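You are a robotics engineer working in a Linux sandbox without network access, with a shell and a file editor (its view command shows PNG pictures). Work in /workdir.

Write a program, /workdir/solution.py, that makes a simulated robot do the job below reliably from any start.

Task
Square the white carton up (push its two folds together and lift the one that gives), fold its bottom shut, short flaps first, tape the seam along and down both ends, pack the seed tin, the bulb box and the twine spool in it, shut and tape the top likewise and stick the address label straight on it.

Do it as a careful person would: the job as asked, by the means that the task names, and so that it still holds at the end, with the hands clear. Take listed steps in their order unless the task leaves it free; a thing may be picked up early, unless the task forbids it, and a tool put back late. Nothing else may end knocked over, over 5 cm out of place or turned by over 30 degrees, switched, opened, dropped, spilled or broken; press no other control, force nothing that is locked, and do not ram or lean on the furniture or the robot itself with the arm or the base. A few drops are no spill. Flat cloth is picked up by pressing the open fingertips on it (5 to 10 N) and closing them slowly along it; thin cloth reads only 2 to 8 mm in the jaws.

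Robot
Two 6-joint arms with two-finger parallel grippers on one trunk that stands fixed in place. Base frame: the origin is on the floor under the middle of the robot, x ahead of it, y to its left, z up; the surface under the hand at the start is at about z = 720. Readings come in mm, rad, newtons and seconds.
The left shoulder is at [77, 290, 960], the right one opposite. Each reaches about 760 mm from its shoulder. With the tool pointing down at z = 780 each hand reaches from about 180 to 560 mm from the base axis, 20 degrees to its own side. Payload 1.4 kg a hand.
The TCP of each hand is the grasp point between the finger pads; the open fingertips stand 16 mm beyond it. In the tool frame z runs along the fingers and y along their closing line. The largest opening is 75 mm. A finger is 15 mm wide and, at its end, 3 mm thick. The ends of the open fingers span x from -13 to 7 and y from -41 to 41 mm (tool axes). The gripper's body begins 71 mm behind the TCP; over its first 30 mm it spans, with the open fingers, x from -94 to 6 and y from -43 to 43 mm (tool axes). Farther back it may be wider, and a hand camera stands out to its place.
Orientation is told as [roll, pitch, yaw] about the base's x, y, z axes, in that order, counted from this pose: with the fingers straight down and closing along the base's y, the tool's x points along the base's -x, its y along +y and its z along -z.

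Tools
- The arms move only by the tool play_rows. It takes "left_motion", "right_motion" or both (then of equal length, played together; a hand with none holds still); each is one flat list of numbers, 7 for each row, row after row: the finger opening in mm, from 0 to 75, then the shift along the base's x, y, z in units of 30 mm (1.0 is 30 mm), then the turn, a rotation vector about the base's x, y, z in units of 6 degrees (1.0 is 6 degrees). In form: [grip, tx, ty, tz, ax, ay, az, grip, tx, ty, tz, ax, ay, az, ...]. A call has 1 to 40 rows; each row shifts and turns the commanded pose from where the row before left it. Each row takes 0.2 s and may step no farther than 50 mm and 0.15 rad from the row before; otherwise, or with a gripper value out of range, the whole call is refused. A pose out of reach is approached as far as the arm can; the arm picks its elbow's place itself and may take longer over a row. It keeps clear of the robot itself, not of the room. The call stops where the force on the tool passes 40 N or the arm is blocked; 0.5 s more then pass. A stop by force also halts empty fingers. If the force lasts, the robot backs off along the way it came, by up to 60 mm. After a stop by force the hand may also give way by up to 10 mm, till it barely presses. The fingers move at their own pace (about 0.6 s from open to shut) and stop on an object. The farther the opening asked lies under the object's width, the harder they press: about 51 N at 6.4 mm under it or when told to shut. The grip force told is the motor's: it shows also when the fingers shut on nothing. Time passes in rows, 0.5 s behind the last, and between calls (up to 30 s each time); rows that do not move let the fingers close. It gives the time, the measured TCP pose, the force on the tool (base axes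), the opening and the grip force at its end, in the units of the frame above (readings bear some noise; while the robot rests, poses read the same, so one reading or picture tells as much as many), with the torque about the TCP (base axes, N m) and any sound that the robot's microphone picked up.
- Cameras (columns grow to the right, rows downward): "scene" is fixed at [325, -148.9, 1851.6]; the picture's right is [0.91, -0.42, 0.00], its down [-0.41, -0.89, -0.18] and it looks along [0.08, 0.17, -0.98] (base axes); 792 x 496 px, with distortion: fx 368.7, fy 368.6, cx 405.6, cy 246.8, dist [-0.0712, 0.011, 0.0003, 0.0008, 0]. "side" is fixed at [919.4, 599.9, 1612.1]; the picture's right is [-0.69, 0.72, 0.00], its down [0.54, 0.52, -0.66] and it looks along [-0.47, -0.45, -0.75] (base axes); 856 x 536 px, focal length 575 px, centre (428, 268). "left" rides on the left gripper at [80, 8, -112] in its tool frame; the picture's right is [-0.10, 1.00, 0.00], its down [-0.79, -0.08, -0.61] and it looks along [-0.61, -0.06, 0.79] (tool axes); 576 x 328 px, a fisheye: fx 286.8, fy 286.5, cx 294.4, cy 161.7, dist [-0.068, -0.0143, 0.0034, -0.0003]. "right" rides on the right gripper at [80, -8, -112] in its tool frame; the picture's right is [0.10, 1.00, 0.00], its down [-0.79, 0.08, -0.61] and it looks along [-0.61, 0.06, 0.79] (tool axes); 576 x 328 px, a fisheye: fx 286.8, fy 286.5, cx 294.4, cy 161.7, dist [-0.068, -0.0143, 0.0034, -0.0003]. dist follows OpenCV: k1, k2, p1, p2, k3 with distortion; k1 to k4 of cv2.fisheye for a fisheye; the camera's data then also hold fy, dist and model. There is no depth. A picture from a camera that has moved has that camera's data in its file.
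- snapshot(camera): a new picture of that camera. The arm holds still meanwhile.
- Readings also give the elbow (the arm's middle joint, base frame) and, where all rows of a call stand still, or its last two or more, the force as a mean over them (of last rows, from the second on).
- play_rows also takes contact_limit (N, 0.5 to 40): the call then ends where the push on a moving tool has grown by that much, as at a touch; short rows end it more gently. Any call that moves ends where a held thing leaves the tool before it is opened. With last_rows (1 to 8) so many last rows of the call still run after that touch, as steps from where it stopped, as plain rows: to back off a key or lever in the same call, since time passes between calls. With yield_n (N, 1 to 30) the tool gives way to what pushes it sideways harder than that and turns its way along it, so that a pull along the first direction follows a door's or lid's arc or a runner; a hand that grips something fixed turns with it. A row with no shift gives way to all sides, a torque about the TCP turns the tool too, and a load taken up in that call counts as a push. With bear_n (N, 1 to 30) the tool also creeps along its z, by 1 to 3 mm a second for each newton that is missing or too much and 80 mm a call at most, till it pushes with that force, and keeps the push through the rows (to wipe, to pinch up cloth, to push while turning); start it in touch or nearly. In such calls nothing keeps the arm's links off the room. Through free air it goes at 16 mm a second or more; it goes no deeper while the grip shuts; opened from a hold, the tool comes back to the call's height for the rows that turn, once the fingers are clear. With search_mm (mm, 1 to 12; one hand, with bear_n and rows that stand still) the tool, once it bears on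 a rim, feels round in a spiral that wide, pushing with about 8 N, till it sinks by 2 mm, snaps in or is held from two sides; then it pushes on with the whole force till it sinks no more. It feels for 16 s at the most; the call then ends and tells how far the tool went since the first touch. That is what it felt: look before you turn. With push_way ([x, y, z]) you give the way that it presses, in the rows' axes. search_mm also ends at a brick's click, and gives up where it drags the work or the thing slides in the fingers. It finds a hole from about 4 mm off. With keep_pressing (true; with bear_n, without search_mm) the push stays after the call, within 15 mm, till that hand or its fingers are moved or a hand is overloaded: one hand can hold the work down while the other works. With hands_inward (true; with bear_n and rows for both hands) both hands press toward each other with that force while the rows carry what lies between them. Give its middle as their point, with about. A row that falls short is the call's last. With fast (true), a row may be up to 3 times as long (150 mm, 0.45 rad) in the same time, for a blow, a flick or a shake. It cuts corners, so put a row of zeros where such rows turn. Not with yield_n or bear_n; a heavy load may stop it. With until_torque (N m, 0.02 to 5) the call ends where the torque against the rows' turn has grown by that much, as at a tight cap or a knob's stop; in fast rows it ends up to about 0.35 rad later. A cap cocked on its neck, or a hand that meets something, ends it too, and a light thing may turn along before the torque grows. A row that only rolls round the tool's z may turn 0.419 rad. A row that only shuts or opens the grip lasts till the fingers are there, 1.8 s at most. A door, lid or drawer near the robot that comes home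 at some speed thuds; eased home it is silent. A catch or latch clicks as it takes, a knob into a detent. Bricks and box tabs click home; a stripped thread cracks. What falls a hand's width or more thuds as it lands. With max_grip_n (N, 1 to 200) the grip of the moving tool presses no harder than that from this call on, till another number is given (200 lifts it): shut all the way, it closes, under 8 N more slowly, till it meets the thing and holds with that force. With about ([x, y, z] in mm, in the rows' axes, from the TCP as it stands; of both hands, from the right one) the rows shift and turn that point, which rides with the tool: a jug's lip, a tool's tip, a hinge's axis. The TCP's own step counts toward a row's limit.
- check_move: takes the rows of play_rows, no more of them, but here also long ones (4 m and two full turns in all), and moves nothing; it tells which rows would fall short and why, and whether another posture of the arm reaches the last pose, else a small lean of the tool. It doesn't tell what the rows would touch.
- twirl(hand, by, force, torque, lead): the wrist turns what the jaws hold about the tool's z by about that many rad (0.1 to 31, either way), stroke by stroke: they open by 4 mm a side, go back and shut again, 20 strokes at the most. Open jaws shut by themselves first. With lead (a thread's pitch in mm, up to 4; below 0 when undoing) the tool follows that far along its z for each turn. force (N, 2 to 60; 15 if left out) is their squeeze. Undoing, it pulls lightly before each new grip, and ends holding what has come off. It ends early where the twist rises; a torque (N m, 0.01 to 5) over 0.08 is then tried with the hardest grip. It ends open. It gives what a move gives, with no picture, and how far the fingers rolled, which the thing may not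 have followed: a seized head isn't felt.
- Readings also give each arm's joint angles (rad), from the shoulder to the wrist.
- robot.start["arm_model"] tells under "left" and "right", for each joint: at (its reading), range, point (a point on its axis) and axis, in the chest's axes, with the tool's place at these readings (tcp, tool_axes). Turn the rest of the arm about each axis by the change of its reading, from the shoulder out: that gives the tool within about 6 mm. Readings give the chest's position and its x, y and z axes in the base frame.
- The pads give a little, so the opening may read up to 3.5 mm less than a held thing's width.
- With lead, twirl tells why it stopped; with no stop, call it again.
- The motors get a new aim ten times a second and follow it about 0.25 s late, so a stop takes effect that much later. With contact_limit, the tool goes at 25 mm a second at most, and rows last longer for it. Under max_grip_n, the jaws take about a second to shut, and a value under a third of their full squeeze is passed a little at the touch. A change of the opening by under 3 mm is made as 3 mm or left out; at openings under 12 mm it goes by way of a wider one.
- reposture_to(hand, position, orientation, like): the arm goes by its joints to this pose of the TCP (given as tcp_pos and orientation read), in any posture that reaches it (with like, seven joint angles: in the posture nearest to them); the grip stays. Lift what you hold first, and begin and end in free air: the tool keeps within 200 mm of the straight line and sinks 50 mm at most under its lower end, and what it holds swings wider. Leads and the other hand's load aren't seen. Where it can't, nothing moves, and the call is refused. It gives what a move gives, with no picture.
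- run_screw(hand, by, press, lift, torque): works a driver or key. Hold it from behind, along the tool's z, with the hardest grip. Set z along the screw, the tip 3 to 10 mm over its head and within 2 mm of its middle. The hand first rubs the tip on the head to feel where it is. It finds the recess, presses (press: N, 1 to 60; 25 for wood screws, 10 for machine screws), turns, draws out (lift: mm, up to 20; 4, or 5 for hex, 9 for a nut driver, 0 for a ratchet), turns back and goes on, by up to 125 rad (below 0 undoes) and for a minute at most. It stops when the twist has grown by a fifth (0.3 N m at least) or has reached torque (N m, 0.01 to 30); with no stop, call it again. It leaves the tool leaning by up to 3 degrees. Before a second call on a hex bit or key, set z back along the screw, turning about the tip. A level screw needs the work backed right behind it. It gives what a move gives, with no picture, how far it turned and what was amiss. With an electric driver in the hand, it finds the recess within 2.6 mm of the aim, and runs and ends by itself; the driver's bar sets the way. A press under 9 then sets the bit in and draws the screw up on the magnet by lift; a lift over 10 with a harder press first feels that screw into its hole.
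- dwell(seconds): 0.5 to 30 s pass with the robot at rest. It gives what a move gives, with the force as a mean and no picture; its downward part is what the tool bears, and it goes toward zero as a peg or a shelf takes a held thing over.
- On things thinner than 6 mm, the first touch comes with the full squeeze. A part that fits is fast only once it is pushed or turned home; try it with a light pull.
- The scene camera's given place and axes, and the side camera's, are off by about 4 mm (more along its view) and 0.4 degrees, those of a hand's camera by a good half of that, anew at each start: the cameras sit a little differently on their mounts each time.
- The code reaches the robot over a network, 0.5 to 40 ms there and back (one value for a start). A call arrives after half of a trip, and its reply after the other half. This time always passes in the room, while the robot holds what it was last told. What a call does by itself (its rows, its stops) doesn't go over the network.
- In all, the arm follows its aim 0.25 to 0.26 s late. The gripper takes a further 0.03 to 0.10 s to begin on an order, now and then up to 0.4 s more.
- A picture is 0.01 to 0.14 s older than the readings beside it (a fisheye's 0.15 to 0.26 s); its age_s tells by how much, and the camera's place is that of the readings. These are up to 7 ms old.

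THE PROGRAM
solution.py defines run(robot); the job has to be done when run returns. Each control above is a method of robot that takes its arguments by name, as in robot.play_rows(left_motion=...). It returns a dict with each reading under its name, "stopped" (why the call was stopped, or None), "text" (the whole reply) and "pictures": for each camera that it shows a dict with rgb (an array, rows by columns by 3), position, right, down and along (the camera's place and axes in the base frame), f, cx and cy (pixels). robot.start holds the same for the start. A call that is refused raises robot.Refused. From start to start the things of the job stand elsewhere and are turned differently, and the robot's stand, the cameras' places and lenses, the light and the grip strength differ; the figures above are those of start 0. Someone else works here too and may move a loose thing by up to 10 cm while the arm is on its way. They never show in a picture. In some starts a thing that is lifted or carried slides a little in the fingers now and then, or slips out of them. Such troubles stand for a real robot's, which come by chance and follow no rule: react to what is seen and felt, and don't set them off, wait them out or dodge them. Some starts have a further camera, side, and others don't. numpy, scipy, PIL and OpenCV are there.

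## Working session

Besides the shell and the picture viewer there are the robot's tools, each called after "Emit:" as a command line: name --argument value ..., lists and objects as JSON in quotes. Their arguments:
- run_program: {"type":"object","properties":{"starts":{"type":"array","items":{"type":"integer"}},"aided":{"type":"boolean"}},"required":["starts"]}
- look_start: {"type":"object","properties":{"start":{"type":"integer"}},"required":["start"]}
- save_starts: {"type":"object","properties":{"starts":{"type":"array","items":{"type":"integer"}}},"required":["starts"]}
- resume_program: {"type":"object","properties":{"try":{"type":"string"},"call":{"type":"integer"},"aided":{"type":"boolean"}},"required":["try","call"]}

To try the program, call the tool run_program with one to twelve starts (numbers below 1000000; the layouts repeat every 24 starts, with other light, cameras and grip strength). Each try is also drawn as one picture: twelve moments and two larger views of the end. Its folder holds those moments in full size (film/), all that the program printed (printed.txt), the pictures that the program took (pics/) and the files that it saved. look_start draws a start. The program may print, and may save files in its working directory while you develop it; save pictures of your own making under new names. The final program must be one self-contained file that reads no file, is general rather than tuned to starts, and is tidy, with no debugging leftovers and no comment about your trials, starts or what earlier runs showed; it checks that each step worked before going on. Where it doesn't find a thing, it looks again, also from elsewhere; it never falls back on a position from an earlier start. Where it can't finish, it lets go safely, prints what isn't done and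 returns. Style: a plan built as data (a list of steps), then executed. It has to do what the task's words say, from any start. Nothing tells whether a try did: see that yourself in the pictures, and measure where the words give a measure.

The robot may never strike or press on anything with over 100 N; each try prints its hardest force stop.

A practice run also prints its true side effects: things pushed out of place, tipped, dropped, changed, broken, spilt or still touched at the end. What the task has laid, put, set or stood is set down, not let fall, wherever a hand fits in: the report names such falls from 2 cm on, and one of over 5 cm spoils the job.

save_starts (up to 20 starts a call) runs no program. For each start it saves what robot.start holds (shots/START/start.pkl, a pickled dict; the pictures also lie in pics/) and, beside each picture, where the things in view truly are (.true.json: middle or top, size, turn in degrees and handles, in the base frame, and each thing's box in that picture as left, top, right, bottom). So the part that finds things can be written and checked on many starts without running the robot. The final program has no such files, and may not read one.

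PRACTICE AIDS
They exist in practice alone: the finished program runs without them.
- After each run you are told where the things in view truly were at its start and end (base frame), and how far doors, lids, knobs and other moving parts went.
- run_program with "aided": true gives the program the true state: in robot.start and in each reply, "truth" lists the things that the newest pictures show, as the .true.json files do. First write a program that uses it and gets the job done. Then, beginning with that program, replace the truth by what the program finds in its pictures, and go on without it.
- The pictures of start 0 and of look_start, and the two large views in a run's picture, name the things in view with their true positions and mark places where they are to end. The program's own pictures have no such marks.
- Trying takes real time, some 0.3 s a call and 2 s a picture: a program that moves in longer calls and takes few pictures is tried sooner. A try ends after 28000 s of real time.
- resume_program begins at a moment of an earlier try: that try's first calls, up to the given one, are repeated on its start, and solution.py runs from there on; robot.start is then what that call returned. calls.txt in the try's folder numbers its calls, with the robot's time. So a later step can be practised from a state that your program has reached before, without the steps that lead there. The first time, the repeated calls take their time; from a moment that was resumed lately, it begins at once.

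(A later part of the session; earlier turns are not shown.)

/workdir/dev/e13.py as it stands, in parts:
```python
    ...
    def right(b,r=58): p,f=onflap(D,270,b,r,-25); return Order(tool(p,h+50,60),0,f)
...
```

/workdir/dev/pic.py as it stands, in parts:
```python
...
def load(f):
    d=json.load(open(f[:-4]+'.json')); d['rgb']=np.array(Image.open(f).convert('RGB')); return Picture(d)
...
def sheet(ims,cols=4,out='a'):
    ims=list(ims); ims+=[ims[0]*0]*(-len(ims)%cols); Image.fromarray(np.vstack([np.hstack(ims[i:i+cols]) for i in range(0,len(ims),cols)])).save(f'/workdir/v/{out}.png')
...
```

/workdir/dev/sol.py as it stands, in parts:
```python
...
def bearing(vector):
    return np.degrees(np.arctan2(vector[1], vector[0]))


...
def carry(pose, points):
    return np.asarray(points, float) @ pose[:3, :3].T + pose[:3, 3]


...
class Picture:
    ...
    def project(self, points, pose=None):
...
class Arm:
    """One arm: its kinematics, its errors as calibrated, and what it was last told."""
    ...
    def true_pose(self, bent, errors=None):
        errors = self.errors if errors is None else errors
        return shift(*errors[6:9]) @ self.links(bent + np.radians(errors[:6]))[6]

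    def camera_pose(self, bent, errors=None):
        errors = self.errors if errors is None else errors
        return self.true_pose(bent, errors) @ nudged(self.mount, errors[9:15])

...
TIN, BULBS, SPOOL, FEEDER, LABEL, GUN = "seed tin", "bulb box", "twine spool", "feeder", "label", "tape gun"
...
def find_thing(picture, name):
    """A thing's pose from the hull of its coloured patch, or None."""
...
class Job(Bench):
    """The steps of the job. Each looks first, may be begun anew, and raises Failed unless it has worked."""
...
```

```bash
cd /workdir; cat dev/src/00_head.py dev/src/10_camera.py dev/src/15_shapes.py dev/src/40_carton.py
```

```text
"""Set up a flat carton, pack it, tape it shut and label it, with two soft-jointed arms.

Lengths are in mm and angles in degrees (joint angles in rad). A pose is a 4 x 4 matrix.
"""
import time
from collections import namedtuple
from functools import lru_cache
from itertools import product

import cv2
import numpy as np
from scipy import ndimage
from scipy.optimize import least_squares
from scipy.spatial.distance import cdist
from scipy.spatial.transform import Rotation

TABLE = 720.0
X, Y, Z = np.eye(3)
inverse = np.linalg.inv
norm = np.linalg.norm


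class Failed(Exception):
    """A step did not work."""


# ---------------------------------------------------------------- geometry

def unit(vector):
    vector = np.asarray(vector, float)
    return vector / (norm(vector, axis=-1, keepdims=True) + 1e-12)


def wrap(angle, period=360.0):
    return (angle + period / 2) % period - period / 2


def sin(angle):
    return np.sin(np.radians(angle))


def cos(angle):
    return np.cos(np.radians(angle))


def bearing(vector):
    return np.degrees(np.arctan2(vector[1], vector[0]))


def shift(x=0.0, y=0.0, z=0.0):
    pose = np.eye(4)
    pose[:3, 3] = x, y, z
    return pose


def rx(angle):
    c, s = cos(angle), sin(angle)
    return np.array([[1, 0, 0, 0], [0, c, -s, 0], [0, s, c, 0], [0, 0, 0, 1.0]])


def ry(angle):
    c, s = cos(angle), sin(angle)
    return np.array([[c, 0, s, 0], [0, 1, 0, 0], [-s, 0, c, 0], [0, 0, 0, 1.0]])


def rz(angle):
    c, s = cos(angle), sin(angle)
    return np.array([[c, -s, 0, 0], [s, c, 0, 0], [0, 0, 1, 0], [0, 0, 0, 1.0]])


def twist(six):
    """The pose made of a shift and a rotation vector."""
    pose = shift(*six[:3])
    pose[:3, :3] = cv2.Rodrigues(np.radians(np.asarray(six[3:], float)))[0]
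    return pose


def nudged(pose, six):
    """The pose shifted, and turned about its own origin, in the base's axes."""
    result = shift(*(pose[:3, 3] + six[:3]))
    result[:3, :3] = twist(six)[:3, :3] @ pose[:3, :3]
    return result


def difference(start, end):
    """The six numbers that nudge one pose onto the other."""
    turn = Rotation.from_matrix(end[:3, :3] @ start[:3, :3].T).as_rotvec(degrees=True)
    return np.r_[end[:3, 3] - start[:3, 3], turn]


def carry(pose, points):
    return np.asarray(points, float) @ pose[:3, :3].T + pose[:3, 3]


def on_table(x, y, yaw):
    return shift(x, y, TABLE) @ rz(yaw)
# ---------------------------------------------------------------- pictures

class Picture:
    """An image together with its camera's lens and pose."""

    def __init__(self, data, pose=None):
        self.rgb = np.asarray(data["rgb"], np.uint8)
        self.grey = cv2.GaussianBlur(self.rgb.astype(np.float32).mean(2), (0, 0), 0.7)
        self.focal = np.array([data["f"], data.get("fy", data["f"])])
        self.centre = np.array([data["cx"], data["cy"]])
        self.fisheye = data.get("model") == "fisheye"
        self.dist = np.r_[data.get("dist", []), np.zeros(5)]
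        self.usable = np.ones(self.grey.shape, np.uint8)
        if pose is None:
            pose = np.eye(4)
            pose[:3] = np.stack([data[key] for key in ("right", "down", "along", "position")], 1)
        self.pose = pose

    def project(self, points, pose=None):
        x, y, z = np.moveaxis(carry(inverse(self.pose if pose is None else pose), points), -1, 0)
        k = self.dist
        if self.fisheye:
            radius = np.maximum(np.hypot(x, y), 1e-9)
            angle = np.minimum(np.arctan2(radius, z), 1.6)
            gain = angle * np.polyval([k[3], k[2], k[1], k[0], 1], angle ** 2) / radius
            u, v = x * gain, y * gain
        else:
            x, y = x / np.maximum(z, 1), y / np.maximum(z, 1)
            r2 = x * x + y * y
            gain = np.polyval([k[4], k[1], k[0], 1], r2)
            u = x * gain + 2 * k[2] * x * y + k[3] * (r2 + 2 * x * x)
            v = y * gain + 2 * k[3] * x * y + k[2] * (r2 + 2 * y * y)
        return np.stack([u, v], -1) * self.focal + self.centre

    def colours(self, points):
        """The colours seen at a grid of points; black where the picture has none."""
        pixels = self.project(points).astype(np.float32)
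        seen = cv2.remap(self.usable, pixels, None, cv2.INTER_NEAREST)
        return cv2.remap(self.rgb, pixels, None, cv2.INTER_LINEAR) * seen[..., None]

    def profiles(self, points, along, outward, reach, pose=None, image=None):
        """Brightness across edges, in quarter-pixel steps, with its pixels and normals."""
        middle = self.project(points, pose)
        tangent = unit(self.project(points + along, pose) - middle)
        normal = tangent[:, ::-1] * [1, -1]
        normal *= np.sign(((self.project(points + outward, pose) - middle) * normal).sum(1))[:, None]
        pixels = middle[:, None] + normal[:, None] * np.arange(-reach, reach + 0.01, 0.25)[:, None]
        image = self.grey if image is None else image
        values = np.mean([read_at(image, pixels + step * tangent[:, None]) for step in (-2.4, -0.8, 0.8, 2.4)], 0)
        return values, pixels, normal, read_at(self.usable, pixels, 0).min(1) > 0


def read_at(image, pixels, order=1):
    return ndimage.map_coordinates(image, [pixels[..., 1], pixels[..., 0]], order=order)


def grid(pose, xs, ys):
    """Points in the pose's xy plane, as rows along x."""
    x, y = np.meshgrid(xs, ys)
    return carry(pose, np.stack([x, y, np.zeros_like(x)], -1))
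# ---------------------------------------------------------------- shapes

Block = namedtuple("Block", "pose half")


def block(pose, xs, ys, zs):
    """The block that spans these ranges in the pose's frame."""
    spans = np.array([xs, ys, zs], float)
    return Block(pose @ shift(*spans.mean(1)), abs(spans[:, 1] - spans[:, 0]) / 2)


def beads(start, end, count):
    """Balls (x, y, z, radius) in a row."""
    return np.linspace(start, end, count)


def moved(pose, balls):
    return np.c_[carry(pose, balls[:, :3]), balls[:, 3]]


def gap(balls, blocks):
    """The least distance between balls and blocks."""
    poses, halves = (np.array(part) for part in zip(*blocks))
    beyond = abs((balls[:, :3] - poses[:, None, :3, 3]) @ poses[:, :3, :3]) - halves[:, None]
    return (norm(beyond.clip(0), axis=2) + beyond.max(2).clip(None, 0) - balls[:, 3]).min()


def apart(balls, others):
    return (cdist(balls[:, :3], others[:, :3]) - balls[:, 3:] - others[:, 3]).min()


@lru_cache
def hand_shape(opening):
    """The hand as balls in the tool frame."""
    parts = [beads((-44, 0, -112, 33), (-44, 0, -166, 36), 3), beads((-10, 0, -121, 7), (70, 0, -121, 8), 6),
             beads((87, -8, -121, 14), (87, 8, -121, 14), 2)]
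    parts += [beads((-80, y, z, 15), (-8, y, z, 15), 5) for y in (-30, 0, 30) for z in (-72, -90)]
    for s in (1, -1):
        parts.append(beads((-58, s * (58 - opening / 3), -76, 7), (-30, s * (58 - opening / 3), -76, 7), 3))
        for edge in ([(3, 14, 2), (3, 4, 3), (3, -8, 3), (1, -22, 5), (-3, -40, 9), (-6, -56, 12)],
                     [(-3, 14, 2), (-10, 6, 3), (-21, -9, 3), (-31, -27, 6), (-42, -45, 9), (-60, -56, 12)]):
            parts.append([(x, s * (opening / 2 + r), z, r) for x, z, r in edge])
    return np.vstack(parts)


LENGTH, WIDTH, HEIGHT, FLAP = 213.0, 153.0, 101.0, 75.5
FAR, LEFT, NEAR, RIGHT = range(4)
SHUT = 90.0


class Carton(namedtuple("Carton", "pose corner flaps", defaults=(90.0, (0.0,) * 8))):
    """The opened carton: its middle (x along the seam, z toward the end in work), a corner's angle, its flaps' angles.

    The sides are numbered round z from +x; flaps 0 to 3 are at the end in work, 4 to 7 at the other.
    """

    def wall(self, side):
        """The middle of a wall, x outward."""
        frame = self.pose @ rz(180 * (side // 2))
        if side % 2:
            return frame @ rz(self.corner) @ shift(WIDTH / 2) @ rz(90 - self.corner)
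        return frame @ shift(LENGTH / 2) @ rz(self.corner - 90)

    def flap(self, index, angle=None):
        """The middle of a flap's crease, x out of its outer face, z toward its edge."""
        angle = self.flaps[index] if angle is None else angle
        return self.wall(index % 4) @ rx(180 * (index // 4)) @ shift(z=HEIGHT / 2 - 3.5 * (1 - index % 2)) @ ry(-angle)

    @property
    def seam(self):
        return self.pose @ shift(z=HEIGHT / 2)

    def folded(self, angles):
        return self._replace(flaps=tuple(angles.get(i, angle) for i, angle in enumerate(self.flaps)))

    def sheared(self, corner):
        """With another corner angle; lying on its side, it stays on the table."""
        rise = (sin(corner) - sin(self.corner)) * WIDTH / 2 * abs(self.pose[2, 1])
        return self._replace(pose=shift(z=rise) @ self.pose, corner=corner)

    def flap_panel(self, index, angle=None):
        half = (WIDTH, LENGTH)[index % 2] / 2 - 3
        return block(self.flap(index, angle), (-1.5, 1.5), (-half, half), (0, FLAP))

    def panels(self):
        """The eight flaps and the four walls as blocks."""
        return ([self.flap_panel(i) for i in range(8)]
                + [Block(self.wall(i), np.array([3, (WIDTH, LENGTH)[i % 2], HEIGHT]) / 2) for i in range(4)])


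# The tape gun's frame: in the middle of its roller, x from the handle to the nose, y toward the roll,
# z along the roller (up, as the gun lies).
ROLLER, HANDLE, HUB = 12.0, 33.3, np.array([-105.0, 58.0, 0.0])
GUN_SHAPE = np.vstack(
    [beads((-280, HANDLE, 0, 17), (-170, HANDLE, 0, 17), 7), [(*HUB, 30)]]
    + [beads((0, 0, z, 12), (-60, 25, z, 12), 5) for z in (-17, 0, 17)]
    + [[(*HUB + [41 * cos(a), 41 * sin(a), z], 14) for a in range(0, 360, 30)] for z in (-15, 15)])
# ---------------------------------------------------------------- the opened carton

# Search grids: the steps of shift, turn, shear and flap angle, and how many of each to either side.
COARSE_GRIDS = ((8, 4, 0, 0), (17, 9, 0, 0)), ((6, 3, 0, 6), (5, 4, 0, 16))
FINE_GRIDS = ((2.5, 1.5, 3, 3), (3, 2, 2, 30)), ((1.5, 1, 2, 2), (2, 1, 2, 4)), ((0.7, 0.4, 0.7, 1), (2, 2, 1, 2))


def tape_mask(picture):
    r, g, b = balanced(picture)
    return ndimage.binary_opening((r > 1.9 * b) & (g > 1.35 * b) & (r > 0.25), np.ones((2, 2)))


def covered(picture, balls):
    """The pixels that some balls hide."""
    mask = np.zeros(picture.grey.shape, np.uint8)
    radii = (balls[:, 3] + 9) * picture.focal[0] / norm(balls[:, :3] - picture.pose[:3, 3], axis=1)
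    for pixel, radius in zip(picture.project(balls[:, :3]).astype(int).tolist(), radii):
        cv2.circle(mask, pixel, int(radius + 1), 1, -1)
    return mask > 0


def edge_maps(picture, hidden):
    """How much each pixel speaks for (above 0) or against an edge, in twelve directions; then for a brown cut edge."""
    red, _, blue = np.moveaxis(np.log(picture.rgb.astype(np.float32) + 25), 2, 0)
    unknown = hidden | ndimage.binary_dilation(ndimage.binary_erosion(tape_mask(picture)), iterations=4)
    u, v = np.meshgrid(np.arange(-6, 7), np.arange(-6, 7))
    edges, cuts = [], []
    for angle in range(0, 180, 15):
        along, across = (u * cos(angle) + v * sin(angle)) / 2.5, v * cos(angle) - u * sin(angle)
        bell = np.exp(-(along ** 2 + across ** 2) / 2)
        step, line = (bell * (np.average(shape, weights=bell) - shape) / bell.sum() for shape in (across, across ** 2))
        edges.append(np.hypot(cv2.filter2D(blue, -1, step), cv2.filter2D(blue, -1, line)) / 0.06)
        cuts.append(cv2.filter2D(red - blue, -1, line).clip(0) / 0.035)
    strength = np.float32(edges + cuts)
    return (strength / (strength + 1) - 0.22) * ~unknown


def rim(panel):
    """Points round a panel: each with the next 1 mm along the edge and, on a flap, one 1 mm out of the cut."""
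    _, y, z = panel.half
    is_flap = 2 * z < FLAP + 1
    corners = np.array([(0, y, -z), (0, y, z), (0, -y, z), (0, -y, -z), (0, y, -z)])[:5 - is_flap]
    return carry(panel.pose, np.vstack([
        np.linspace(a, b, int(norm(b - a) / 12) + 2)[1:-1, None] + [0 * X, unit(b - a), is_flap * np.cross(unit(b - a), X)]
        for a, b in zip(corners, corners[1:])]))


def in_sight(points, eye, panels):
    """Which points no panel hides from the eye."""
    seen = np.ones(len(points), bool)
    for panel in panels:
        start, end = carry(inverse(panel.pose), points), carry(inverse(panel.pose), eye)
        crossing = start + (end - start) * (start[:, :1] / (start[:, :1] - end[0]))
        seen &= (start[:, 0] * np.sign(end[0]) > -1) | (abs(crossing) > panel.half).any(1)
    return seen


def carton_edges(picture, carton, angles, searching):
    """The edge points in sight, which of them show a cut, and their weights for the body and each flap's angles."""
    panels, eye = carton.panels(), picture.pose[:3, 3]
    parts = list(enumerate(panels))[4:] + [(i, carton.flap_panel(i, a)) for i in range(4) for a in angles[i]]
    rims = [rim(panel) for _, panel in parts]
    rims = [r[in_sight(r[:, 0], eye, panels[:i] + panels[i + 1:])] for (i, _), r in zip(parts, rims)]
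    rims[:8] = [np.vstack(rims[:8])]
    points, body = np.vstack(rims), len(rims[0])
    pixels = picture.project(points[:, 0])
    along = picture.project(points[:, 1]) - pixels
    # Edges that fall on the body's in the picture add little.
    crowd = (np.exp(-cdist(pixels, pixels[:body]) ** 2 / 8) * (unit(along) @ unit(along[:body]).T) ** 4).sum(1)
    crowd[body:] = 1 + 4 * searching * crowd[body:]
    facing = ((points[:, 2] - points[:, 0]) * unit(eye - points[:, 0])).sum(1).clip(0.3) - 0.3
    weights = np.repeat(np.eye(len(rims)), [len(r) for r in rims], 0) * norm(along, axis=1, keepdims=True)
    weights = np.vstack([weights * ((1 - facing) / crowd)[:, None], 3 * (weights * facing[:, None])[facing > 0]])
    return (np.vstack([points, points[facing > 0]]), np.arange(len(weights)) >= len(points),
            np.float32(weights / norm(along, axis=1).max()))


def fit_carton(picture, maps, carton, expected, steps, counts):
    """The best-matching carton on a grid of shifts, turns and shears, each flap at its best angle; and its score."""
    shifts, turns, shears, swings = (step * np.arange(-count, count + 1) for step, count in zip(steps, counts))
    shifts = np.array([(x, y, 0) for x in shifts for y in shifts])
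    maps = ndimage.maximum_filter(maps, (1, 3, 3)) if steps[0] > 4 else maps
    angles = [np.unique([SHUT] if angle == SHUT else np.clip(angle + swings, -25, 89)) for angle in carton.flaps[:4]]
    best = (-np.inf,)
    for shear in shears:
        sheared = carton.sheared(carton.corner + shear)
        edges, cut, weights = carton_edges(picture, sheared, angles, swings.max() > 20)
        for turn in turns:
            pose = nudged(sheared.pose, np.array([0, 0, 0, 0, 0, turn]))
            points = carry(pose @ inverse(sheared.pose), edges)
            direction = np.round(bearing(np.diff(picture.project(points), axis=1)[:, 0].T) / 15) % 12
            pixels = picture.project(points[:, 0] + shifts[:, None]).clip(0, np.array(maps.shape[:0:-1]) - 1)
            pixels[..., 1] += (direction + 12 * cut) * maps.shape[1]
            scores = cv2.remap(maps.reshape(-1, maps.shape[2]), np.float32(pixels), None, cv2.INTER_LINEAR) @ weights
            body, *flaps = np.split(scores, np.cumsum([1, *map(len, angles[:3])]), 1)
            flaps = [score - np.minimum(abs(a - usual) / 16, 2) for score, a, usual in zip(flaps, angles, expected.flaps)]
            total = body[:, 0] + sum(score.max(1) for score in flaps) - abs(sheared.corner - expected.corner) / 8
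            at = total.argmax()
            if total[at] > best[0]:
                found = sheared.folded({i: float(angles[i][flaps[i][at].argmax()]) for i in range(4)})
                best = total[at], found._replace(pose=shift(*shifts[at]) @ pose)
    return best


def find_carton(picture, guesses, balls):
    """The carton in a picture from above, starting from guesses at it; or None. The balls may hide parts of it."""
    maps = edge_maps(picture, covered(picture, balls))
    fits = []
    for guess, coarse in product(guesses, COARSE_GRIDS):
        carton = guess
        for steps, counts in (coarse, *FINE_GRIDS):
            score, carton = fit_carton(picture, maps, carton, guess, steps, counts)
        fits.append((score, carton))
    score, carton = max(fits, key=lambda fit: fit[0])
    find_carton.last = [round(float(fit[0])) for fit in fits]
    return carton if score > (15 if carton.flaps[LEFT] == SHUT else 32) else None


def lying_carton(flat, corner):
    return Carton(flat @ shift(-75, 0, 1.5) @ rx(90) @ rz(180 + corner) @ shift(-WIDTH / 2) @ rz(-corner), corner)


def find_lying(picture, before, balls):
    """The flat carton's pose and None; or, if it is open to some degree, its pose if flat and the carton; or None."""
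    flat = find_flat(picture)
    if flat is not None:
        return flat, None
    carton = find_carton(picture, [lying_carton(before, corner) for corner in (79, 58, 38, 18)], balls)
    if carton is None:
        return None
    return on_table(*carton.wall(LEFT)[:2, 3], bearing(-carton.pose[:, 0])) @ shift(75), carton
```

```bash
cd /workdir; cat dev/src/35_things.py; cat dev/harness.py; cat dev/build.py; cat dev/sq; cat dev/ed.py
```

```text
# ---------------------------------------------------------------- the loose things
# A thing's frame lies on the table under its middle, x along its length.

TIN, BULBS, SPOOL, FEEDER, LABEL, GUN = "seed tin", "bulb box", "twine spool", "feeder", "label", "tape gun"
SIZES = {TIN: (95, 56, 28), BULBS: (105, 55, 40), SPOOL: (52, 52, 40), FEEDER: (118, 120, 75), LABEL: (114, 76, 75)}
GUN_REST = shift(z=29)
COMPASS = np.array([(cos(a), sin(a)) for a in range(0, 360, 10)])
WORKTOP = grid(shift(z=TABLE), np.arange(230, 900, 10.0), np.arange(-740, 740, 10.0))

# Tests on red, green and blue, taken relative to the table's.
TINTS = {
    TIN: lambda r, g, b: (g > 1.14 * r) & (g > 1.14 * b) & (g > 0.2),
    BULBS: lambda r, g, b: (b > 1.25 * g) & (r > 1.08 * g) & (b > r) & (b > 0.2),
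    SPOOL: lambda r, g, b: (r > 1.33 * b) & (g > 0.74 * r) & (g > 1.15 * b) & (r > 0.3),
    LABEL: lambda r, g, b: (b > 1.3) & (b > 0.8 * r),
    GUN: lambda r, g, b: (r > 2.1 * g) & (b > 0.62 * g) & (r > 0.3),
}


def cuboid(xs, ys, zs):
    return np.array([(x, y, z) for x in np.linspace(*xs, 3) for y in np.linspace(*ys, 3) for z in zs])


def ring(x, y, z, radius):
    return np.c_[radius * COMPASS + (x, y), np.full(len(COMPASS), z)]


def outline(name):
    """Points that span the coloured part of a thing."""
    if name == GUN:
        return np.vstack([ring(*HUB[:2], 55, 37), cuboid((-294, -200), (HANDLE - 10.5, HANDLE + 10.5), (13, 45))])
    length, width, height = SIZES[name]
    if name == SPOOL:
        return np.vstack([ring(0, 0, z, width / 2) for z in (0, height)])
    return cuboid((-length / 2, length / 2), (-width / 2, width / 2), (height * (name == LABEL), height))


def solids(name, pose):
    """A thing on the table as blocks."""
    if name == GUN:
        return [block(pose, (-296, -160), (HANDLE - 12, HANDLE + 12), (0, 46)), block(pose, (-70, 13), (-13, 45), (0, 58)),
                *(block(pose @ shift(*HUB) @ rz(a), (-55, 55), (-23, 23), (0, 58)) for a in (0, 45, 90, 135))]
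    length, width, height = SIZES[name]
    return [block(pose, (-length / 2, length / 2), (-width / 2, width / 2), ((height - 1) * (name == LABEL), height))]


def balanced(picture):
    """The picture's red, green and blue relative to the table's."""
    colours = picture.colours(WORKTOP[20:-20, 15:-15]).reshape(-1, 3)
    return np.moveaxis(picture.rgb / np.median(colours[colours.min(1) > 25], 0), 2, 0)


def patches(picture, name):
    """The largest patches of a thing's colour that lie over the table: their pixels, and about where they are."""
    mask = TINTS[name](*balanced(picture))
    mask = ndimage.binary_propagation(ndimage.binary_erosion(mask), np.ones((3, 3)), mask)
    table = WORKTOP.reshape(-1, 3)
    seen = picture.project(table + 30 * Z)
    scale = picture.focal[0] / (picture.pose[2, 3] - TABLE - 30)
    labels, _ = ndimage.label(ndimage.distance_transform_edt(~mask) <= 1 + 22 * scale * (name == GUN))
    labels *= mask
    areas = np.bincount(labels[mask], minlength=1) / scale ** 2
    for label in np.flatnonzero((areas > 900) & (areas < 20000)):
        pixels = np.argwhere(labels == label)[:, ::-1]
        distances = norm(seen - pixels.mean(0), axis=1)
        if distances.min() < 12 * scale:
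            yield pixels, table[distances.argmin()]


def find_thing(picture, name):
    """A thing's pose from the hull of its coloured patch, or None."""
    points, best = outline(name), (2.0 if name == LABEL else 3.5, None)
    for pixels, place in patches(picture, name):
        hull = (pixels @ COMPASS.T).max(0)
        scale = norm(picture.pose[:3, 3] - place) / picture.focal[0]

        def pose(x):
            return on_table(*x[:3]) @ shift(*-points.mean(0)[:2])

        def misfit(x):
            return np.r_[((picture.project(carry(pose(x), points)) @ COMPASS.T).max(0) - hull) * scale + x[3], x[3]]
        for yaw in range(0, 360 if name == GUN else 180, 60):
            fit = least_squares(misfit, [*place[:2], yaw, 0], loss="soft_l1", f_scale=2, max_nfev=25)
            best = min(best, (np.sqrt(np.mean(fit.fun ** 2)), pose(fit.x)), key=lambda pair: pair[0])
    find_thing.last = best[0]
    return best[1]


def find_label(picture):
    """The label on the feeder, x from its free end to the end that has the dark feeder round it; or None."""
    label = find_thing(picture, LABEL)
    if label is None:
        return None
    rim = shift(z=SIZES[FEEDER][2]), np.arange(62, 82, 4), np.arange(-50, 51, 10)
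    return min((label @ rz(turn) for turn in (0, 180)), key=lambda pose: picture.colours(carry(pose, grid(*rim))).mean())


def find_board(picture, flat):
    """The instruction board that leans behind the work, as blocks."""
    points = grid(shift(z=TABLE), np.arange(620, 1000, 4.0), np.arange(-500, 500, 4.0))
    inside = (abs(carry(inverse(flat), points))[..., :2] < [192, 139]).all(-1)
    bright = (read_at(balanced(picture).min(0), picture.project(points)) > 1.25) & ~inside
    labels, count = ndimage.label(ndimage.binary_opening(ndimage.binary_fill_holes(bright), iterations=2))
    if not count:
        return []
    board = labels == np.bincount(labels[labels > 0]).argmax()
    x, y = points[board.any(1), board.argmax(1)[board.any(1)], :2].T
    line = least_squares(lambda k: np.polyval(k, y) - x, [0, np.median(x)], loss="cauchy", f_scale=4)
    y = y[abs(line.fun) < 60]
    foot = on_table(line.x[1], 0, -np.degrees(np.arctan(line.x[0])))
    return [block(foot @ ry(25), (0, 150), (y.min(), y.max()), (0, 300))]
# ================= dev harness
import pickle, os, sys, traceback, copy
np.set_printoptions(precision=1,suppress=True,linewidth=200)
LOG=open('log.txt','w')
def log(*a):
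    print(f'[{SPY.n} {SPY.t:.0f}s]',*a,file=LOG,flush=True)
class Spy:
    def __init__(s,robot): s.r=robot; s.start=robot.start; s.Refused=robot.Refused; s.n=0; s.t=0; s.truth={}; s.calls=[]; s.k=0; s.W=np.eye(4)
    def __getattr__(s,name):
        def call(**k):
            s.n+=1
            try: r=getattr(s.r,name)(**k)
            except s.Refused as e: log('REFUSED',name,e); raise
            s.t=r.get('time_s',s.t)
            if name=='snapshot':
                s.fresh={t['name']:t for t in r.get('truth',[])}; s.truth.update(s.fresh)
            if r.get('stopped'): log('STOP',r['stopped'])
            if name!='snapshot':
                extra=[l for l in r['text'].split('\n') if not l.startswith(('left_','right_','time_s','chest','left joints','right joints','stops so far','stopped in'))]
                if extra: print('    ',extra,file=TRACE,flush=True)
                if [l for l in extra if not l.startswith('heard') or 'thud' in l]: log('TEXT',extra)
            s.calls.append((s.n,name,k,{a:b for a,b in r.items() if a not in('pictures','text')}))
            return r
        return call
SPY=None
def tr(job,*names,cams=('scene','side'),tag=''):
    """picture(s) + truth in the program's frame"""
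    from PIL import Image
    T={}
    for c in cams:
        r=SPY.snapshot(camera=c); T.update(SPY.fresh); d=r['pictures'][c]; im=d['rgb']
        if c in('scene','side'):
            p=Picture(d); ctr=np.array(FOCUS,float); u,v=p.project(ctr); h=p.focal[0]*FOCUS_R/norm(p.pose[:3,3]-ctr)
            up=p.project(ctr+[30,0,0])-[u,v]; ang=bearing(up)+90 if c=='scene' else 0
            M=cv2.getRotationMatrix2D((float(u),float(v)),float(ang),200/h); M[:,2]+=[200-u,200-v]; im=cv2.warpAffine(im,M,(400,400),flags=cv2.INTER_CUBIC)
        else: im=im[::-1,::-1]
        os.makedirs('v',exist_ok=True); Image.fromarray(im).save(f'v/{SPY.k:03d}_{tag}_{c}.png')
    SPY.k+=1; out=[]
    for n,t in T.items():
        m=n.replace('white carton ','')
        if 'now' in t and 'angles' in names and abs(t['now'])>.5: out.append(''.join(w[0] for w in m.split()[:2])+f"={t['now']:g}")
    out.sort()
    for n,t in T.items():
        m=n.replace('white carton ','')
        if m in names: out.append(f"| {m} {carry(SPY.W,t.get('centre',t.get('top')))} yaw {t.get('yaw')} tilt {t.get('tilt')} {t.get('foot_top_z','')}"+(f" h{carry(SPY.W,t['handles'][0])}" if 'handles' in t else ''))
    log(f'#{SPY.k-1}',tag,*out); return T
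FOCUS=[460,0,800]; FOCUS_R=290
def st(job,tag=''):
    log(tag,*[f'{a.name[0]} tip{a.tip} lag{a.lag} w{a.width} F{a.force};' for a in job.arms if norm(a.aim-PARKED)>.01])
def gauge(job):
    T=SPY.start.get('truth')
    if T:
        t={t['name']:t for t in T}['white carton inside']; F=shift(*t['top'][:2],TABLE)@rz(t['yaw'])@shift(75,44.3); SPY.W=job.flat@inverse(F)
    log('errors',job.left.errors,job.right.errors,'flat',job.flat[:2,3],bearing(job.flat[:,0]))
def brief(T,names=None):
    out=[]
    for n,t in sorted(T.items()):
        m=n.replace('white carton ','')
        if 'now' in t:
            if abs(t['now'])>2 and abs(t['now']-90)>1 and not names: out.append(''.join(w[0] for w in m.split()[:2])+f"={t['now']:.0f}")
        elif m in (names or ['inside']): out.append(f"{m} {carry(SPY.W,t.get('centre',t.get('top'))).round()} y{t.get('yaw')}"+(f" t{t['tilt']}" if t.get('tilt') else ''))
    return ' '.join(out)
def shot(tag,cams=None):
    cams=cams or (['side'] if 'side' in SPY.start['pictures'] or SPY.side else ['scene'])
    global log
    keep,log=log,lambda *a:None
    try: return tr(None,cams=cams,tag=tag)
    finally: log=keep
def wrap_method(cls,name,after):
    f=getattr(cls,name)
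    def g(self,*a,**k):
        r=f(self,*a,**k); after(self,r,*a,**k); return r
    setattr(cls,name,g)
def told(j,*a,**k):
    c=j.carton; log('carton',c.pose[:2,3].round(),round(bearing(c.pose[:,0]),1),'c',round(c.corner),np.int32(c.flaps[:4]),getattr(find_carton,'last',''),'|',brief(SPY.fresh))
TRUE={TIN:TIN,BULBS:BULBS,SPOOL:SPOOL,GUN:'red tape gun',LABEL:'address label'}
def told_thing(j,p,name):
    p=p@shift(-141,50) if name==GUN else p; log('see',p[:2,3].round(),round(bearing(p[:,0])),'|',brief(SPY.fresh,[TRUE[name]]))
def moved_note(j,r,*legs,**k):
    f=sys._getframe(2)
    while f.f_code.co_name in('travel','go','shut','park','g','bring','settle'): f=f.f_back
    name=f.f_code.co_name; arms=[a for a in j.arms if any(a in l for l in legs)]
    print(SPY.n,f'{SPY.t:.0f}s',name,f.f_lineno-f.f_code.co_firstlineno,*[f'{a.name[0]} {a.tip.round()} lag{a.lag.round()} w{a.width:.0f}' for a in arms],file=TRACE,flush=True)
    if name in OPT.get('film','').split(','): print('   #',SPY.k,brief(T:=shot(name,OPT.get('cams','').split(',') if 'cams' in OPT else None)),brief(T,OPT.get('watch','-').replace('_',' ').split(',')),file=TRACE,flush=True)
TRACE=open('trace.txt','w')
def run(robot):
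    global SPY
    SPY=Spy(robot); first=0; SPY.side='side' in robot.start['pictures']
    wrap_method(Job,'see_carton',told); wrap_method(Job,'glimpse',told); wrap_method(Job,'see_lying',lambda j,r:told(j) if j.carton else log('flat')); wrap_method(Job,'touch',lambda j,r,*a:log('touch',round(r,1))); wrap_method(Job,'see',told_thing); wrap_method(Job,'move',moved_note)
    if 'from' in OPT:
        d,k=OPT['from'].split(':'); first=int(k)
        state=pickle.load(open(__import__('glob').glob(f'/workdir/runs/{d}*/state{first}.pkl')[0],'rb'))
        job=Job.__new__(Job); job.__dict__.update(thaw(state['job'])); job.robot=SPY
        job.left,job.right=job.arms=Arm('left',1),Arm('right',-1)
        for a,s in zip(job.arms,state['arms']): a.__dict__.update(s)
        for k,v in Job(SPY).__dict__.items() if 'left_width' in robot.start else (): job.__dict__.setdefault(k,v)
        SPY.n,SPY.W,SPY.t,SPY.side=state['n'],state['W'],state['t'],state['side']
    else: job=Job(SPY)
    for i,step in enumerate(PLAN+[None]):
        if i<first: continue
        if i>first: job.wait()
        pickle.dump(dict(job=freeze({k:v for k,v in job.__dict__.items() if k not in('robot','left','right','arms')}),arms=[a.__dict__ for a in job.arms],n=SPY.n,W=SPY.W,t=SPY.t,side=SPY.side),open(f'state{i}.pkl','wb'))
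        if step is None or str(i)==OPT.get('until'): log('== end',i); break
        log('== step',i,step[0])
        try:
            if 'retry' in OPT: attempt(job,*step)
            else: step[1](job,*step[2:])
            if i==1: gauge(job)
        except Exception as e:
            log('EXC',repr(e),[f'{f.name}:{f.lineno}' for f in traceback.extract_tb(e.__traceback__)[1:] if f.name!='g']); print('EXC',i,e); shot('exc',['scene']+['side']*SPY.side); break
    pickle.dump(SPY.calls,open('calls.pkl','wb'))
def freeze(v):
    if isinstance(v,(Carton,Block)): return ('@'+type(v).__name__,tuple(v))
    if isinstance(v,dict): return {k:freeze(x) for k,x in v.items()}
    return [freeze(x) for x in v] if isinstance(v,list) else v
def thaw(v):
    if isinstance(v,tuple) and v and isinstance(v[0],str) and v[0][0]=='@': return globals()[v[0][1:]](*v[1])
    if isinstance(v,dict): return {k:thaw(x) for k,x in v.items()}
    return [thaw(x) for x in v] if isinstance(v,list) else v
#!/usr/bin/env python3
"""build.py final | build.py dev [exp.py] [from=RUN:STEP] [until=STEP]"""
import sys,glob
src='\n\n'.join(open(f).read() for f in sorted(glob.glob('/workdir/dev/src/*.py')))
open('/workdir/dev/sol.py','w').write(src)
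if len(sys.argv)>1:
    if sys.argv[1]=='dev':
        opt=dict(a.split('=',1) for a in sys.argv[2:] if '=' in a)
        src+='\n\nOPT=%r\n'%opt+open('/workdir/dev/harness.py').read()
        for a in sys.argv[2:]:
            if '=' not in a: src+='\n'+open(a).read()
    open('/workdir/solution.py','w').write(src)
compile(src,'solution.py','exec')
#!/bin/bash
sed 's/  */ /g; s/\[ /[/g; s/ \]/]/g; s/\. / /g; s/\.\]/]/g; s/-0\b/0/g' | cut -c1-${W:-200}
def sub(f,a,b):
    f=f if '/' in f else __import__('glob').glob(f'/workdir/dev/src/{f}*')[0]
    s=open(f).read(); assert s.count(a)==1,(f,a[:60],s.count(a)); open(f,'w').write(s.replace(a,b))
def between(f,a,b,new):
    f=f if '/' in f else __import__('glob').glob(f'/workdir/dev/src/{f}*')[0]
    s=open(f).read(); assert s.count(a)==1,(f,a[:60],s.count(a)); i=s.index(a); k=s.index(b,i+1) if b else len(s); open(f,'w').write(s[:i]+new+s[k:])
```

```bash
cd /workdir; grep -n "== step" runs/079_start9/log.txt; sed -n '/== step 10/,/== step 11/p' runs/080_start22/log.txt | dev/sq | cut -c1-260 | head -50
```

```text
1:[0 0s] == step 0 find the things
7:[10 5s] == step 1 calibrate the arms
9:[63 90s] == step 2 make room beside the bulb box
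12:[82 116s] == step 3 make room beside the seed tin
14:[84 117s] == step 4 choose the working places
15:[85 119s] == step 5 lay the tape gun ready
17:[99 147s] == step 6 slide the flat carton to its place
18:[113 188s] == step 7 square the carton up
22:[128 246s] == step 8 stand it bottom up
25:[144 300s] == step 9 crease the short bottom flaps
29:[166 375s] == step 10 fold the short bottom flaps
32:[181 421s] == step 11 fold the long bottom flaps
36:[195 477s] == step 12 tape the bottom
43:[241 603s] == step 13 line the carton up
46:[249 626s] == step 14 turn it over
49:[258 665s] == step 15 pack the seed tin
[147 327s] == step 10 fold the short bottom flaps
[148 327s] carton [494 22] 49.6 c 85 [21 -4 21 2] [64, 64] | inside [495 31 891] y-130.0
[167 357s] STOP stopped in row 17 (right hand): the arm was blocked; the commanded pose is now the measured one
[168 358s] EXC Failed('a move was stopped (stopped in row 17 (right hand): the arm was blocked; the commanded pose is now the measured one)') ['fold_short_flaps:1475', 'roll_flap:1440', 'move:540']
```

```bash
cd /workdir; cat runs/080_start22/trace.txt | dev/sq | head -40; for s in 0 9; do echo == $s; grep -E "fold_short|roll_flap" runs/079_start$s/trace.txt | dev/sq | sed -n '11,24p'; done
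```

```text
149 337s fold_short_flaps 14 l [563 108 983] lag[-4 -3 3] w75 r [418 -57 986] lag[2 -1 2] w0
 # 0 bw=96 ft=2 inside [495 31 891] y-130.0 lb=20 lw=84 rb=19 rw=84 
152 338s fold_short_flaps 15 l [558 109 947] lag[0 -4 4] w75 r [415 -58 933] lag[5 0 5] w0
 # 1 bw=96 ft=2 inside [495 31 891] y-130.0 lb=20 lw=84 rb=19 rw=84 
155 342s fold_short_flaps 16 l [532 80 925] lag[-8 -9 -2] w75 r [451 -24 885] lag[3 0 4] w0
 # 2 bw=93 ft=2 inside [486 19 891] y-130.0 lb=49 lw=87 rb=108 rw=87 
158 344s fold_short_flaps 17 l [533 75 904] lag[-20 -16 -15] w75
 # 3 bw=93 inside [470 0 891] y-129.0 lb=37 lw=87 rb=110 rw=87 
161 346s fold_short_flaps 19 l [510 47 893] lag[-23 -17 -4] w75 r [383 -106 949] lag[-3 -5 -8] w0
 # 4 bw=93 inside [467 -3 891] y-130.0 lb=29 lw=87 rb=61 rw=87 
164 348s roll_flap 8 r [454 -137 952] lag[4 2 8] w40
165 350s roll_flap 9 r [502 -86 935] lag[-1 0 1] w40
166 353s roll_flap 10 r [502 -83 937] lag[-1 -2 -1] w3
== 0
167 375s fold_short_flaps 14 l [556 91 986] lag[-1 2 0] w74 r [412 -63 988] lag[-3 -1 0] w0
168 376s fold_short_flaps 15 l [552 93 940] lag[3 0 11] w74 r [404 -67 931] lag[6 3 7] w0
169 379s fold_short_flaps 16 l [527 68 921] lag[-7 -8 2] w74 r [441 -30 886] lag[4 -1 4] w0
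170 381s fold_short_flaps 17 l [514 56 891] lag[-6 -7 -2] w74
171 383s fold_short_flaps 19 l [486 29 880] lag[-5 -9 9] w74 r [371 -111 949] lag[-4 -4 -8] w0
172 385s roll_flap 8 r [441 -143 948] lag[7 1 12] w40
173 387s roll_flap 9 r [486 -93 929] lag[7 -1 7] w40
174 390s roll_flap 10 r [490 -93 933] lag[3 -1 4] w3
== 9
168 386s fold_short_flaps 14 l [557 105 989] lag[-3 0 -2] w75 r [409 -54 982] lag[1 1 6] w0
169 387s fold_short_flaps 15 l [551 107 937] lag[4 -2 14] w75 r [405 -56 926] lag[6 3 12] w0
170 390s fold_short_flaps 16 l [526 78 921] lag[-6 -5 2] w75 r [444 -23 880] lag[2 2 9] w0
171 392s fold_short_flaps 17 l [517 68 893] lag[-10 -7 -4] w75
172 394s fold_short_flaps 19 l [490 40 883] lag[-9 -8 6] w75 r [373 -104 949] lag[-4 0 -8] w0
173 396s roll_flap 8 r [449 -137 959] lag[1 3 2] w40
174 398s roll_flap 9 r [491 -87 929] lag[2 2 7] w40
175 401s roll_flap 10 r [493 -86 932] lag[0 1 5] w3
176 405s roll_flap 12 r [465 -57 913] lag[1 -3 3] w3
177 409s roll_flap 13 r [424 -108 960] lag[-2 -2 -10] w22
178 410s fold_short_flaps 22 l [461 53 991] lag[-4 1 -1] w75
179 416s fold_short_flaps 23 l [205 548 1003] lag[-1 1 -2] w75 r [209 -528 996] lag[-2 2 -4] w22
183 431s roll_flap 8 r [305 -39 971] lag[-1 -1 4] w40
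184 434s roll_flap 9 r [356 22 936] lag[1 3 9] w40
```

```bash
cd /workdir; cat runs/079_start9/log.txt | dev/sq | sed -n '22,70p'; tail -22 runs/079_start9/trace.txt | dev/sq; ls runs/079_start9/pics | tail -12
```

```text
[128 246s] == step 8 stand it bottom up
[129 246s] carton [547 112] 83.8 c 80 [1 -6 1 0] [65, 65] | inside [504 129 799] y-96.0
[143 293s] carton [474 14] 90.9 c 88 [1 2 0 0] [72, 73] | inside [475 18 891] y-89.0
[144 300s] == step 9 crease the short bottom flaps
[145 300s] carton [474 14] 90.9 c 88 [1 2 0 0] [73, 73] | inside [475 18 891] y-89.0
[153 327s] carton [490 24] 44.5 c 88 [1 1 1 1] [74, 74] | inside [489 23 891] y-136.0
[165 369s] carton [488 24] 47.6 c 85 [17 1 25 -2] [70, 70] | inside [495 31 891] y-133.0
[166 375s] == step 10 fold the short bottom flaps
[167 375s] carton [488 24] 47.6 c 85 [17 1 25 -2] [71, 71] | inside [495 31 891] y-133.0
[180 416s] carton [462 32] 50.6 c 90 [80 0 80 25] [63, 63] | inside [462 31 891] y-130.0
[181 421s] == step 11 fold the long bottom flaps
[182 421s] carton [462 32] 51.0 c 89 [80 0 77 25] [64, 64] | inside [462 31 891] y-130.0
[189 450s] carton [460 35] 52.1 c 90 [82 32 79 23] [64, 66] | inside [461 34 891] y-128.0
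[194 472s] carton [461 34] 51.5 c 89 [82 47 79 45] [59, 59] | inside [461 33 891] y-129.0
[195 477s] == step 12 tape the bottom
[196 477s] see [409 471] -74 | red tape gun [409 473 749] y-74.0
[202 486s] carton [460 33] 51.5 c 89 [80 48 79 45] [60, 60] | inside [461 33 891] y-129.0 lb=86
[206 500s] carton [459 34] 50.9 c 91 [80 90 73 90] [33, 33] | inside [460 34 891] y-129.0
[218 538s] touch 0.3
[219 538s] carton [458 34] 50.5 c 90 [80 90 89 90] [37, 37] | inside [459 35 891] y-129.0
[240 599s] carton [437 37] 62.1 c 90 [76 90 83 90] [30, 30] | inside [437 37 891] y-118.0
[241 603s] == step 13 line the carton up
[242 603s] carton [436 37] 62.5 c 90 [76 90 83 90] [30, 30] | inside [437 37 891] y-118.0
[248 622s] carton [469 0] 87.1 c 90 [76 90 83 90] [30, 30] | inside [469 0 891] y-93.0
[249 626s] == step 14 turn it over
[250 626s] carton [469 0] 87.1 c 90 [76 90 83 90] [30, 30] | inside [469 0 891] y-93.0
[257 658s] carton [481 -2] 86.2 c 90 [-1 2 1 -1] [70, 71] | inside [482 -2 728] y-94.0
[258 665s] == step 15 pack the seed tin
[259 665s] carton [481 -2] 86.2 c 90 [-1 2 1 -1] [71, 71] | inside [482 -2 728] y-94.0
[267 691s] carton [448 -19] 107.4 c 91 [1 2 0 -1] [70, 70] | inside [448 -20 728] y-73.0
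[268 691s] see [462 -376] 84 | seed tin [460 -376 734] y-94.0
[276 715s] EXC Failed('the seed tin is not in the fingers') ['pack_box:1631', 'pick:1187', 'close_on:1167']
243 610s slide 7 l [438 132 964] lag[1 -1 4] w0 r [429 -59 963] lag[3 1 4] w0
244 612s slide 8 l [443 130 901] lag[-3 0 -3] w0 r [434 -57 901] lag[-1 0 -3] w0
245 616s slide 10 l [434 81 900] lag[-10 0 -3] w0 r [506 -91 897] lag[4 4 0] w0
246 618s slide 11 l [427 85 959] lag[-2 0 -1] w0 r [508 -86 959] lag[-3 1 -2] w0
247 622s slide 12 l [203 549 1004] lag[0 0 -4] w0 r [208 -526 997] lag[-1 0 -5] w0
251 633s turn_over 7 l [479 164 873] lag[3 -1 8] w0 r [458 -165 873] lag[6 2 8] w0
252 636s turn_over 8 l [481 109 819] lag[-3 -2 2] w0 r [467 -108 819] lag[0 0 2] w0
254 649s turn_over 11 l [481 108 797] lag[-3 0 -3] w0 r [467 -109 795] lag[0 1 -2] w0
255 652s turn_over 14 l [483 153 833] lag[-2 0 -2] w0 r [464 -152 836] lag[0 -1 -5] w0
256 658s turn_over 16 l [204 548 1002] lag[-1 0 -1] w0 r [208 -526 996] lag[-2 1 -4] w0
260 675s grip_short_flaps 1 l [467 107 915] lag[-3 -2 0] w40 r [453 -109 913] lag[-3 2 2] w40
261 676s grip_short_flaps 2 l [479 106 866] lag[2 -1 3] w40 r [466 -106 866] lag[0 -2 4] w40
262 680s grip_short_flaps 3 l [483 106 868] lag[-2 -2 1] w3 r [468 -108 867] lag[-2 0 2] w3
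263 683s turn 18 l [411 83 873] lag[-2 -4 3] w3 r [475 -123 873] lag[0 -1 3] w3
264 684s release_short_flaps 3 l [411 81 870] lag[-1 -2 -1] w3 r [474 -123 867] lag[1 -1 2] w3
265 687s release_short_flaps 4 l [398 77 917] lag[-4 -3 -2] w50 r [462 -128 915] lag[-2 -1 -1] w49
266 691s release_short_flaps 6 l [203 550 1004] lag[0 -1 -3] w50 r [206 -526 998] lag[1 1 -6] w49
269 702s pick 5 r [463 -352 833] lag[1 -1 4] w75
272 705s close_on 3 r [455 -353 767] lag[6 1 3] w75
274 707s close_on 4 r [461 -352 771] lag[-1 0 0] w75
275 708s close_on 5 r [464 -361 747] lag[-4 -4 -16] w75
276 715s close_on 6 r [459 -370 746] lag[0 5 -15] w0
295_scene.json
295_scene.png
303_scene.json
303_scene.png
304_scene.json
304_scene.png
307_right.json
307_right.png
313_scene.json
313_scene.png
314_side.json
314_side.png
```

```bash
cd /workdir; cat dev/pic.py; cat dev/m.py
```

```text
import sys,json,glob,pickle; sys.path.insert(0,'/workdir/dev')
from sol import *
from PIL import Image
def load(f):
    d=json.load(open(f[:-4]+'.json')); d['rgb']=np.array(Image.open(f).convert('RGB')); return Picture(d)
def scenes(run): return sorted(glob.glob(f'/workdir/runs/{run}_*/pics/*scene.png'),key=lambda f:int(f.split('/')[-1].split('_')[0]))
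def crop(p,ctr,r=66,k=3):
    u,v=p.project(np.array(ctr,float)).astype(int); im=cv2.resize(p.rgb[v-r:v+r,u-r:u+r],None,fx=k,fy=k,interpolation=cv2.INTER_CUBIC)
    return im,(lambda P:(p.project(P)-[u-r,v-r]+.5)*k-.5)
def sheet(ims,cols=4,out='a'):
    ims=list(ims); ims+=[ims[0]*0]*(-len(ims)%cols); Image.fromarray(np.vstack([np.hstack(ims[i:i+cols]) for i in range(0,len(ims),cols)])).save(f'/workdir/v/{out}.png')
def overlay(p,c,txt='',r=70,k=2.6):
    im,px=crop(p,c.pose[:3,3],r,k); P=c.panels()
    for i,b in enumerate(P):
        q=rim(b)[:,0]; q=q[in_sight(q,p.pose[:3,3],P[:i]+P[i+1:])]
        for u in px(q): cv2.circle(im,tuple(np.int32(u*16)),20,(255,0,0) if i<4 else (0,90,255),-1,cv2.LINE_AA,4)
    cv2.putText(im,txt,(2,12),0,.42,(255,255,0)); return im
#!/usr/bin/env python3
"""m.py out cols scale file[:x0,y0,x1,y1] ..."""
import sys
from PIL import Image, ImageDraw
out,cols,sc=sys.argv[1],int(sys.argv[2]),float(sys.argv[3]); ims=[]
for a in sys.argv[4:]:
    f,*c=a.split(':'); im=Image.open(f).convert('RGB')
    if c and c[0]: im=im.crop([int(v) for v in c[0].split(',')])
    if len(c)>1: im=im.point(lambda v:int(255*(v/255)**float(c[1])))
    im=im.resize((int(im.width*sc),int(im.height*sc)),Image.LANCZOS); ImageDraw.Draw(im).text((3,3),f.split('/')[-1][:-4],fill=(255,255,0)); ims.append(im)
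w=max(i.width for i in ims);h=max(i.height for i in ims)
M=Image.new('RGB',(w*min(cols,len(ims)),h*((len(ims)+cols-1)//cols)))
for k,i in enumerate(ims): M.paste(i,(k%cols*w,k//cols*h))
M.save('/workdir/v/'+out+'.png')
```

View /workdir/runs/079_start9/pics/307_right.png

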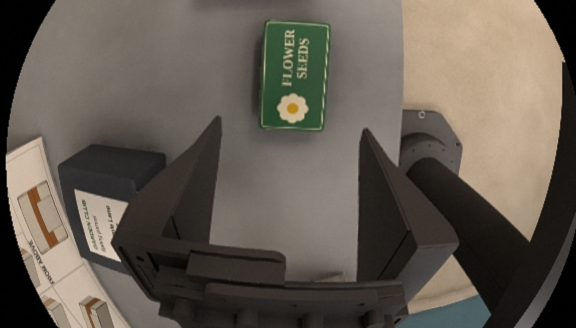

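```bash
cd /workdir; cat >> dev/pic.py <<'EOF'
def thaw(v):
    if isinstance(v,tuple) and v and isinstance(v[0],str) and v[0][0]=='@': return globals()[v[0][1:]](*v[1])
    if isinstance(v,dict): return {k:thaw(x) for k,x in v.items()}
    return [thaw(x) for x in v] if isinstance(v,list) else v
def state(run,i):
    s=pickle.load(open(glob.glob(f'/workdir/runs/{run}*/state{i}.pkl')[0],'rb'))
    job=Job.__new__(Job); job.__dict__.update(thaw(s['job'])); job.left,job.right=job.arms=Arm('left',1),Arm('right',-1)
    for a,d in zip(job.arms,s['arms']): a.__dict__.update(d)
    job.W=s['W']; return job
def calls(run): return pickle.load(open(glob.glob(f'/workdir/runs/{run}*/calls.pkl')[0],'rb'))
def hand_pics(run,job):
    """(n, arm, Picture, bent) for every hand picture of a run"""
    fs=sorted([f for f in glob.glob(f'/workdir/runs/{run}*/pics/*.png') if f.endswith(('left.png','right.png')) and not f.split('/')[-1].startswith('000')],key=lambda f:int(f.split('/')[-1].split('_')[0]))
    out=[]
    for n,name,k,r in calls(run):
        if name!='snapshot': last=r
        elif k['camera'] in('left','right'):
            a=getattr(job,k['camera']); a.joints=np.delete(last[a.name+'_joint angles'],2); a.way=np.zeros(6); out.append([n,a,None,a.bent,last[a.name+'_width']])
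    for o,f in zip(out[::-1],fs[::-1]): o[2]=load(f); o[2].pose=o[1].camera_pose(o[3])
    return out
np.set_printoptions(precision=1,suppress=True,linewidth=200)
EOF
cat > dev/t2.py <<'EOF'
from pic import *
ims=[]
for run,i in (('079_start9',15),('079_start0',10),('079_start22',10),('079_start13',7)):
    job=state(run,i); print(run,job.right.errors)
    for n,a,p,bent,w in hand_pics(run,job):
        if n<64: continue
        for name in (TIN,BULBS):
            t=find_thing(p,name)
            if t is not None: print(n,name,t[:2,3],round(bearing(t[:,0]),1),round(find_thing.last,2))
        im=cv2.resize(p.rgb[:200,160:430],None,fx=2,fy=2); T=a.true_pose(bent)
        for q in carry(T,[(x,s*w/2,16) for s in(1,-1) for x in(-5,5)]): cv2.circle(im,tuple(np.int32(((p.project(q)-[160,0]+.5)*2-.5)*16)),24,(255,0,0),-1,cv2.LINE_AA,4)
        ims.append(im)
sheet(ims[:4],2)
EOF
cd dev; python3 build.py; OMP_NUM_THREADS=1 python3 t2.py; cd ..; grep -h "see \[" runs/079_start{9,0}/log.txt | grep -E "tin|bulb" | dev/sq
```

```text
079_start9 [-0.1 -0.3 -0.3  2.8  1.7 -2.3  5.1  8.9 -1.6 -1.1  1.1 -1.4 -0.2  0.  -0. ]
67 bulb box [ 544.2 -479.8] 0.7 0.69
271 seed tin [ 459.1 -376.3] 85.7 0.84
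079_start0 [-1.  -0.1  0.4  1.1 -4.3  1.7 15.  -0.1  4.   0.9  2.  -0.  -0.1 -0.1  0.1]
69 seed tin [ 487.8 -241.6] 23.9 0.92
69 bulb box [ 504.1 -365.7] 76.1 0.88
079_start22 [-0.7 -0.8  0.5 -0.5 -1.1  1.7  1.7 -2.7  1.7  0.4 -1.  -1.4  0.3 -0.1 -0.1]
079_start13 [  0.4  -0.4   0.3  -1.3   2.3   3.2  -0.4 -10.5   3.2   2.1   3.1   1.4   0.   -0.   -0. ]
[6 2s] see [462 -376] 83 | seed tin [467 -377 734] y-94.0
[7 2s] see [551 -481] 1 | bulb box [556 -482 740] y-179.0
[64 90s] see [551 -481] 1 | bulb box [549 -481 740] y-179.0
[81 115s] see [485 -499] 0 | bulb box [483 -498 740] y-180.0
[83 116s] see [462 -376] 84 | seed tin [460 -376 734] y-94.0
[268 691s] see [462 -376] 84 | seed tin [460 -376 734] y-94.0
[6 3s] see [490 -240] 23 | seed tin [485 -249 734] y23.0
[7 3s] see [506 -364] 74 | bulb box [499 -374 740] y75.0
[64 93s] see [506 -364] 73 | bulb box [504 -366 740] y75.0
[66 94s] see [490 -240] 24 | seed tin [490 -241 734] y23.0
[83 124s] see [399 -320] 88 | seed tin [398 -321 734] y-90.0
```

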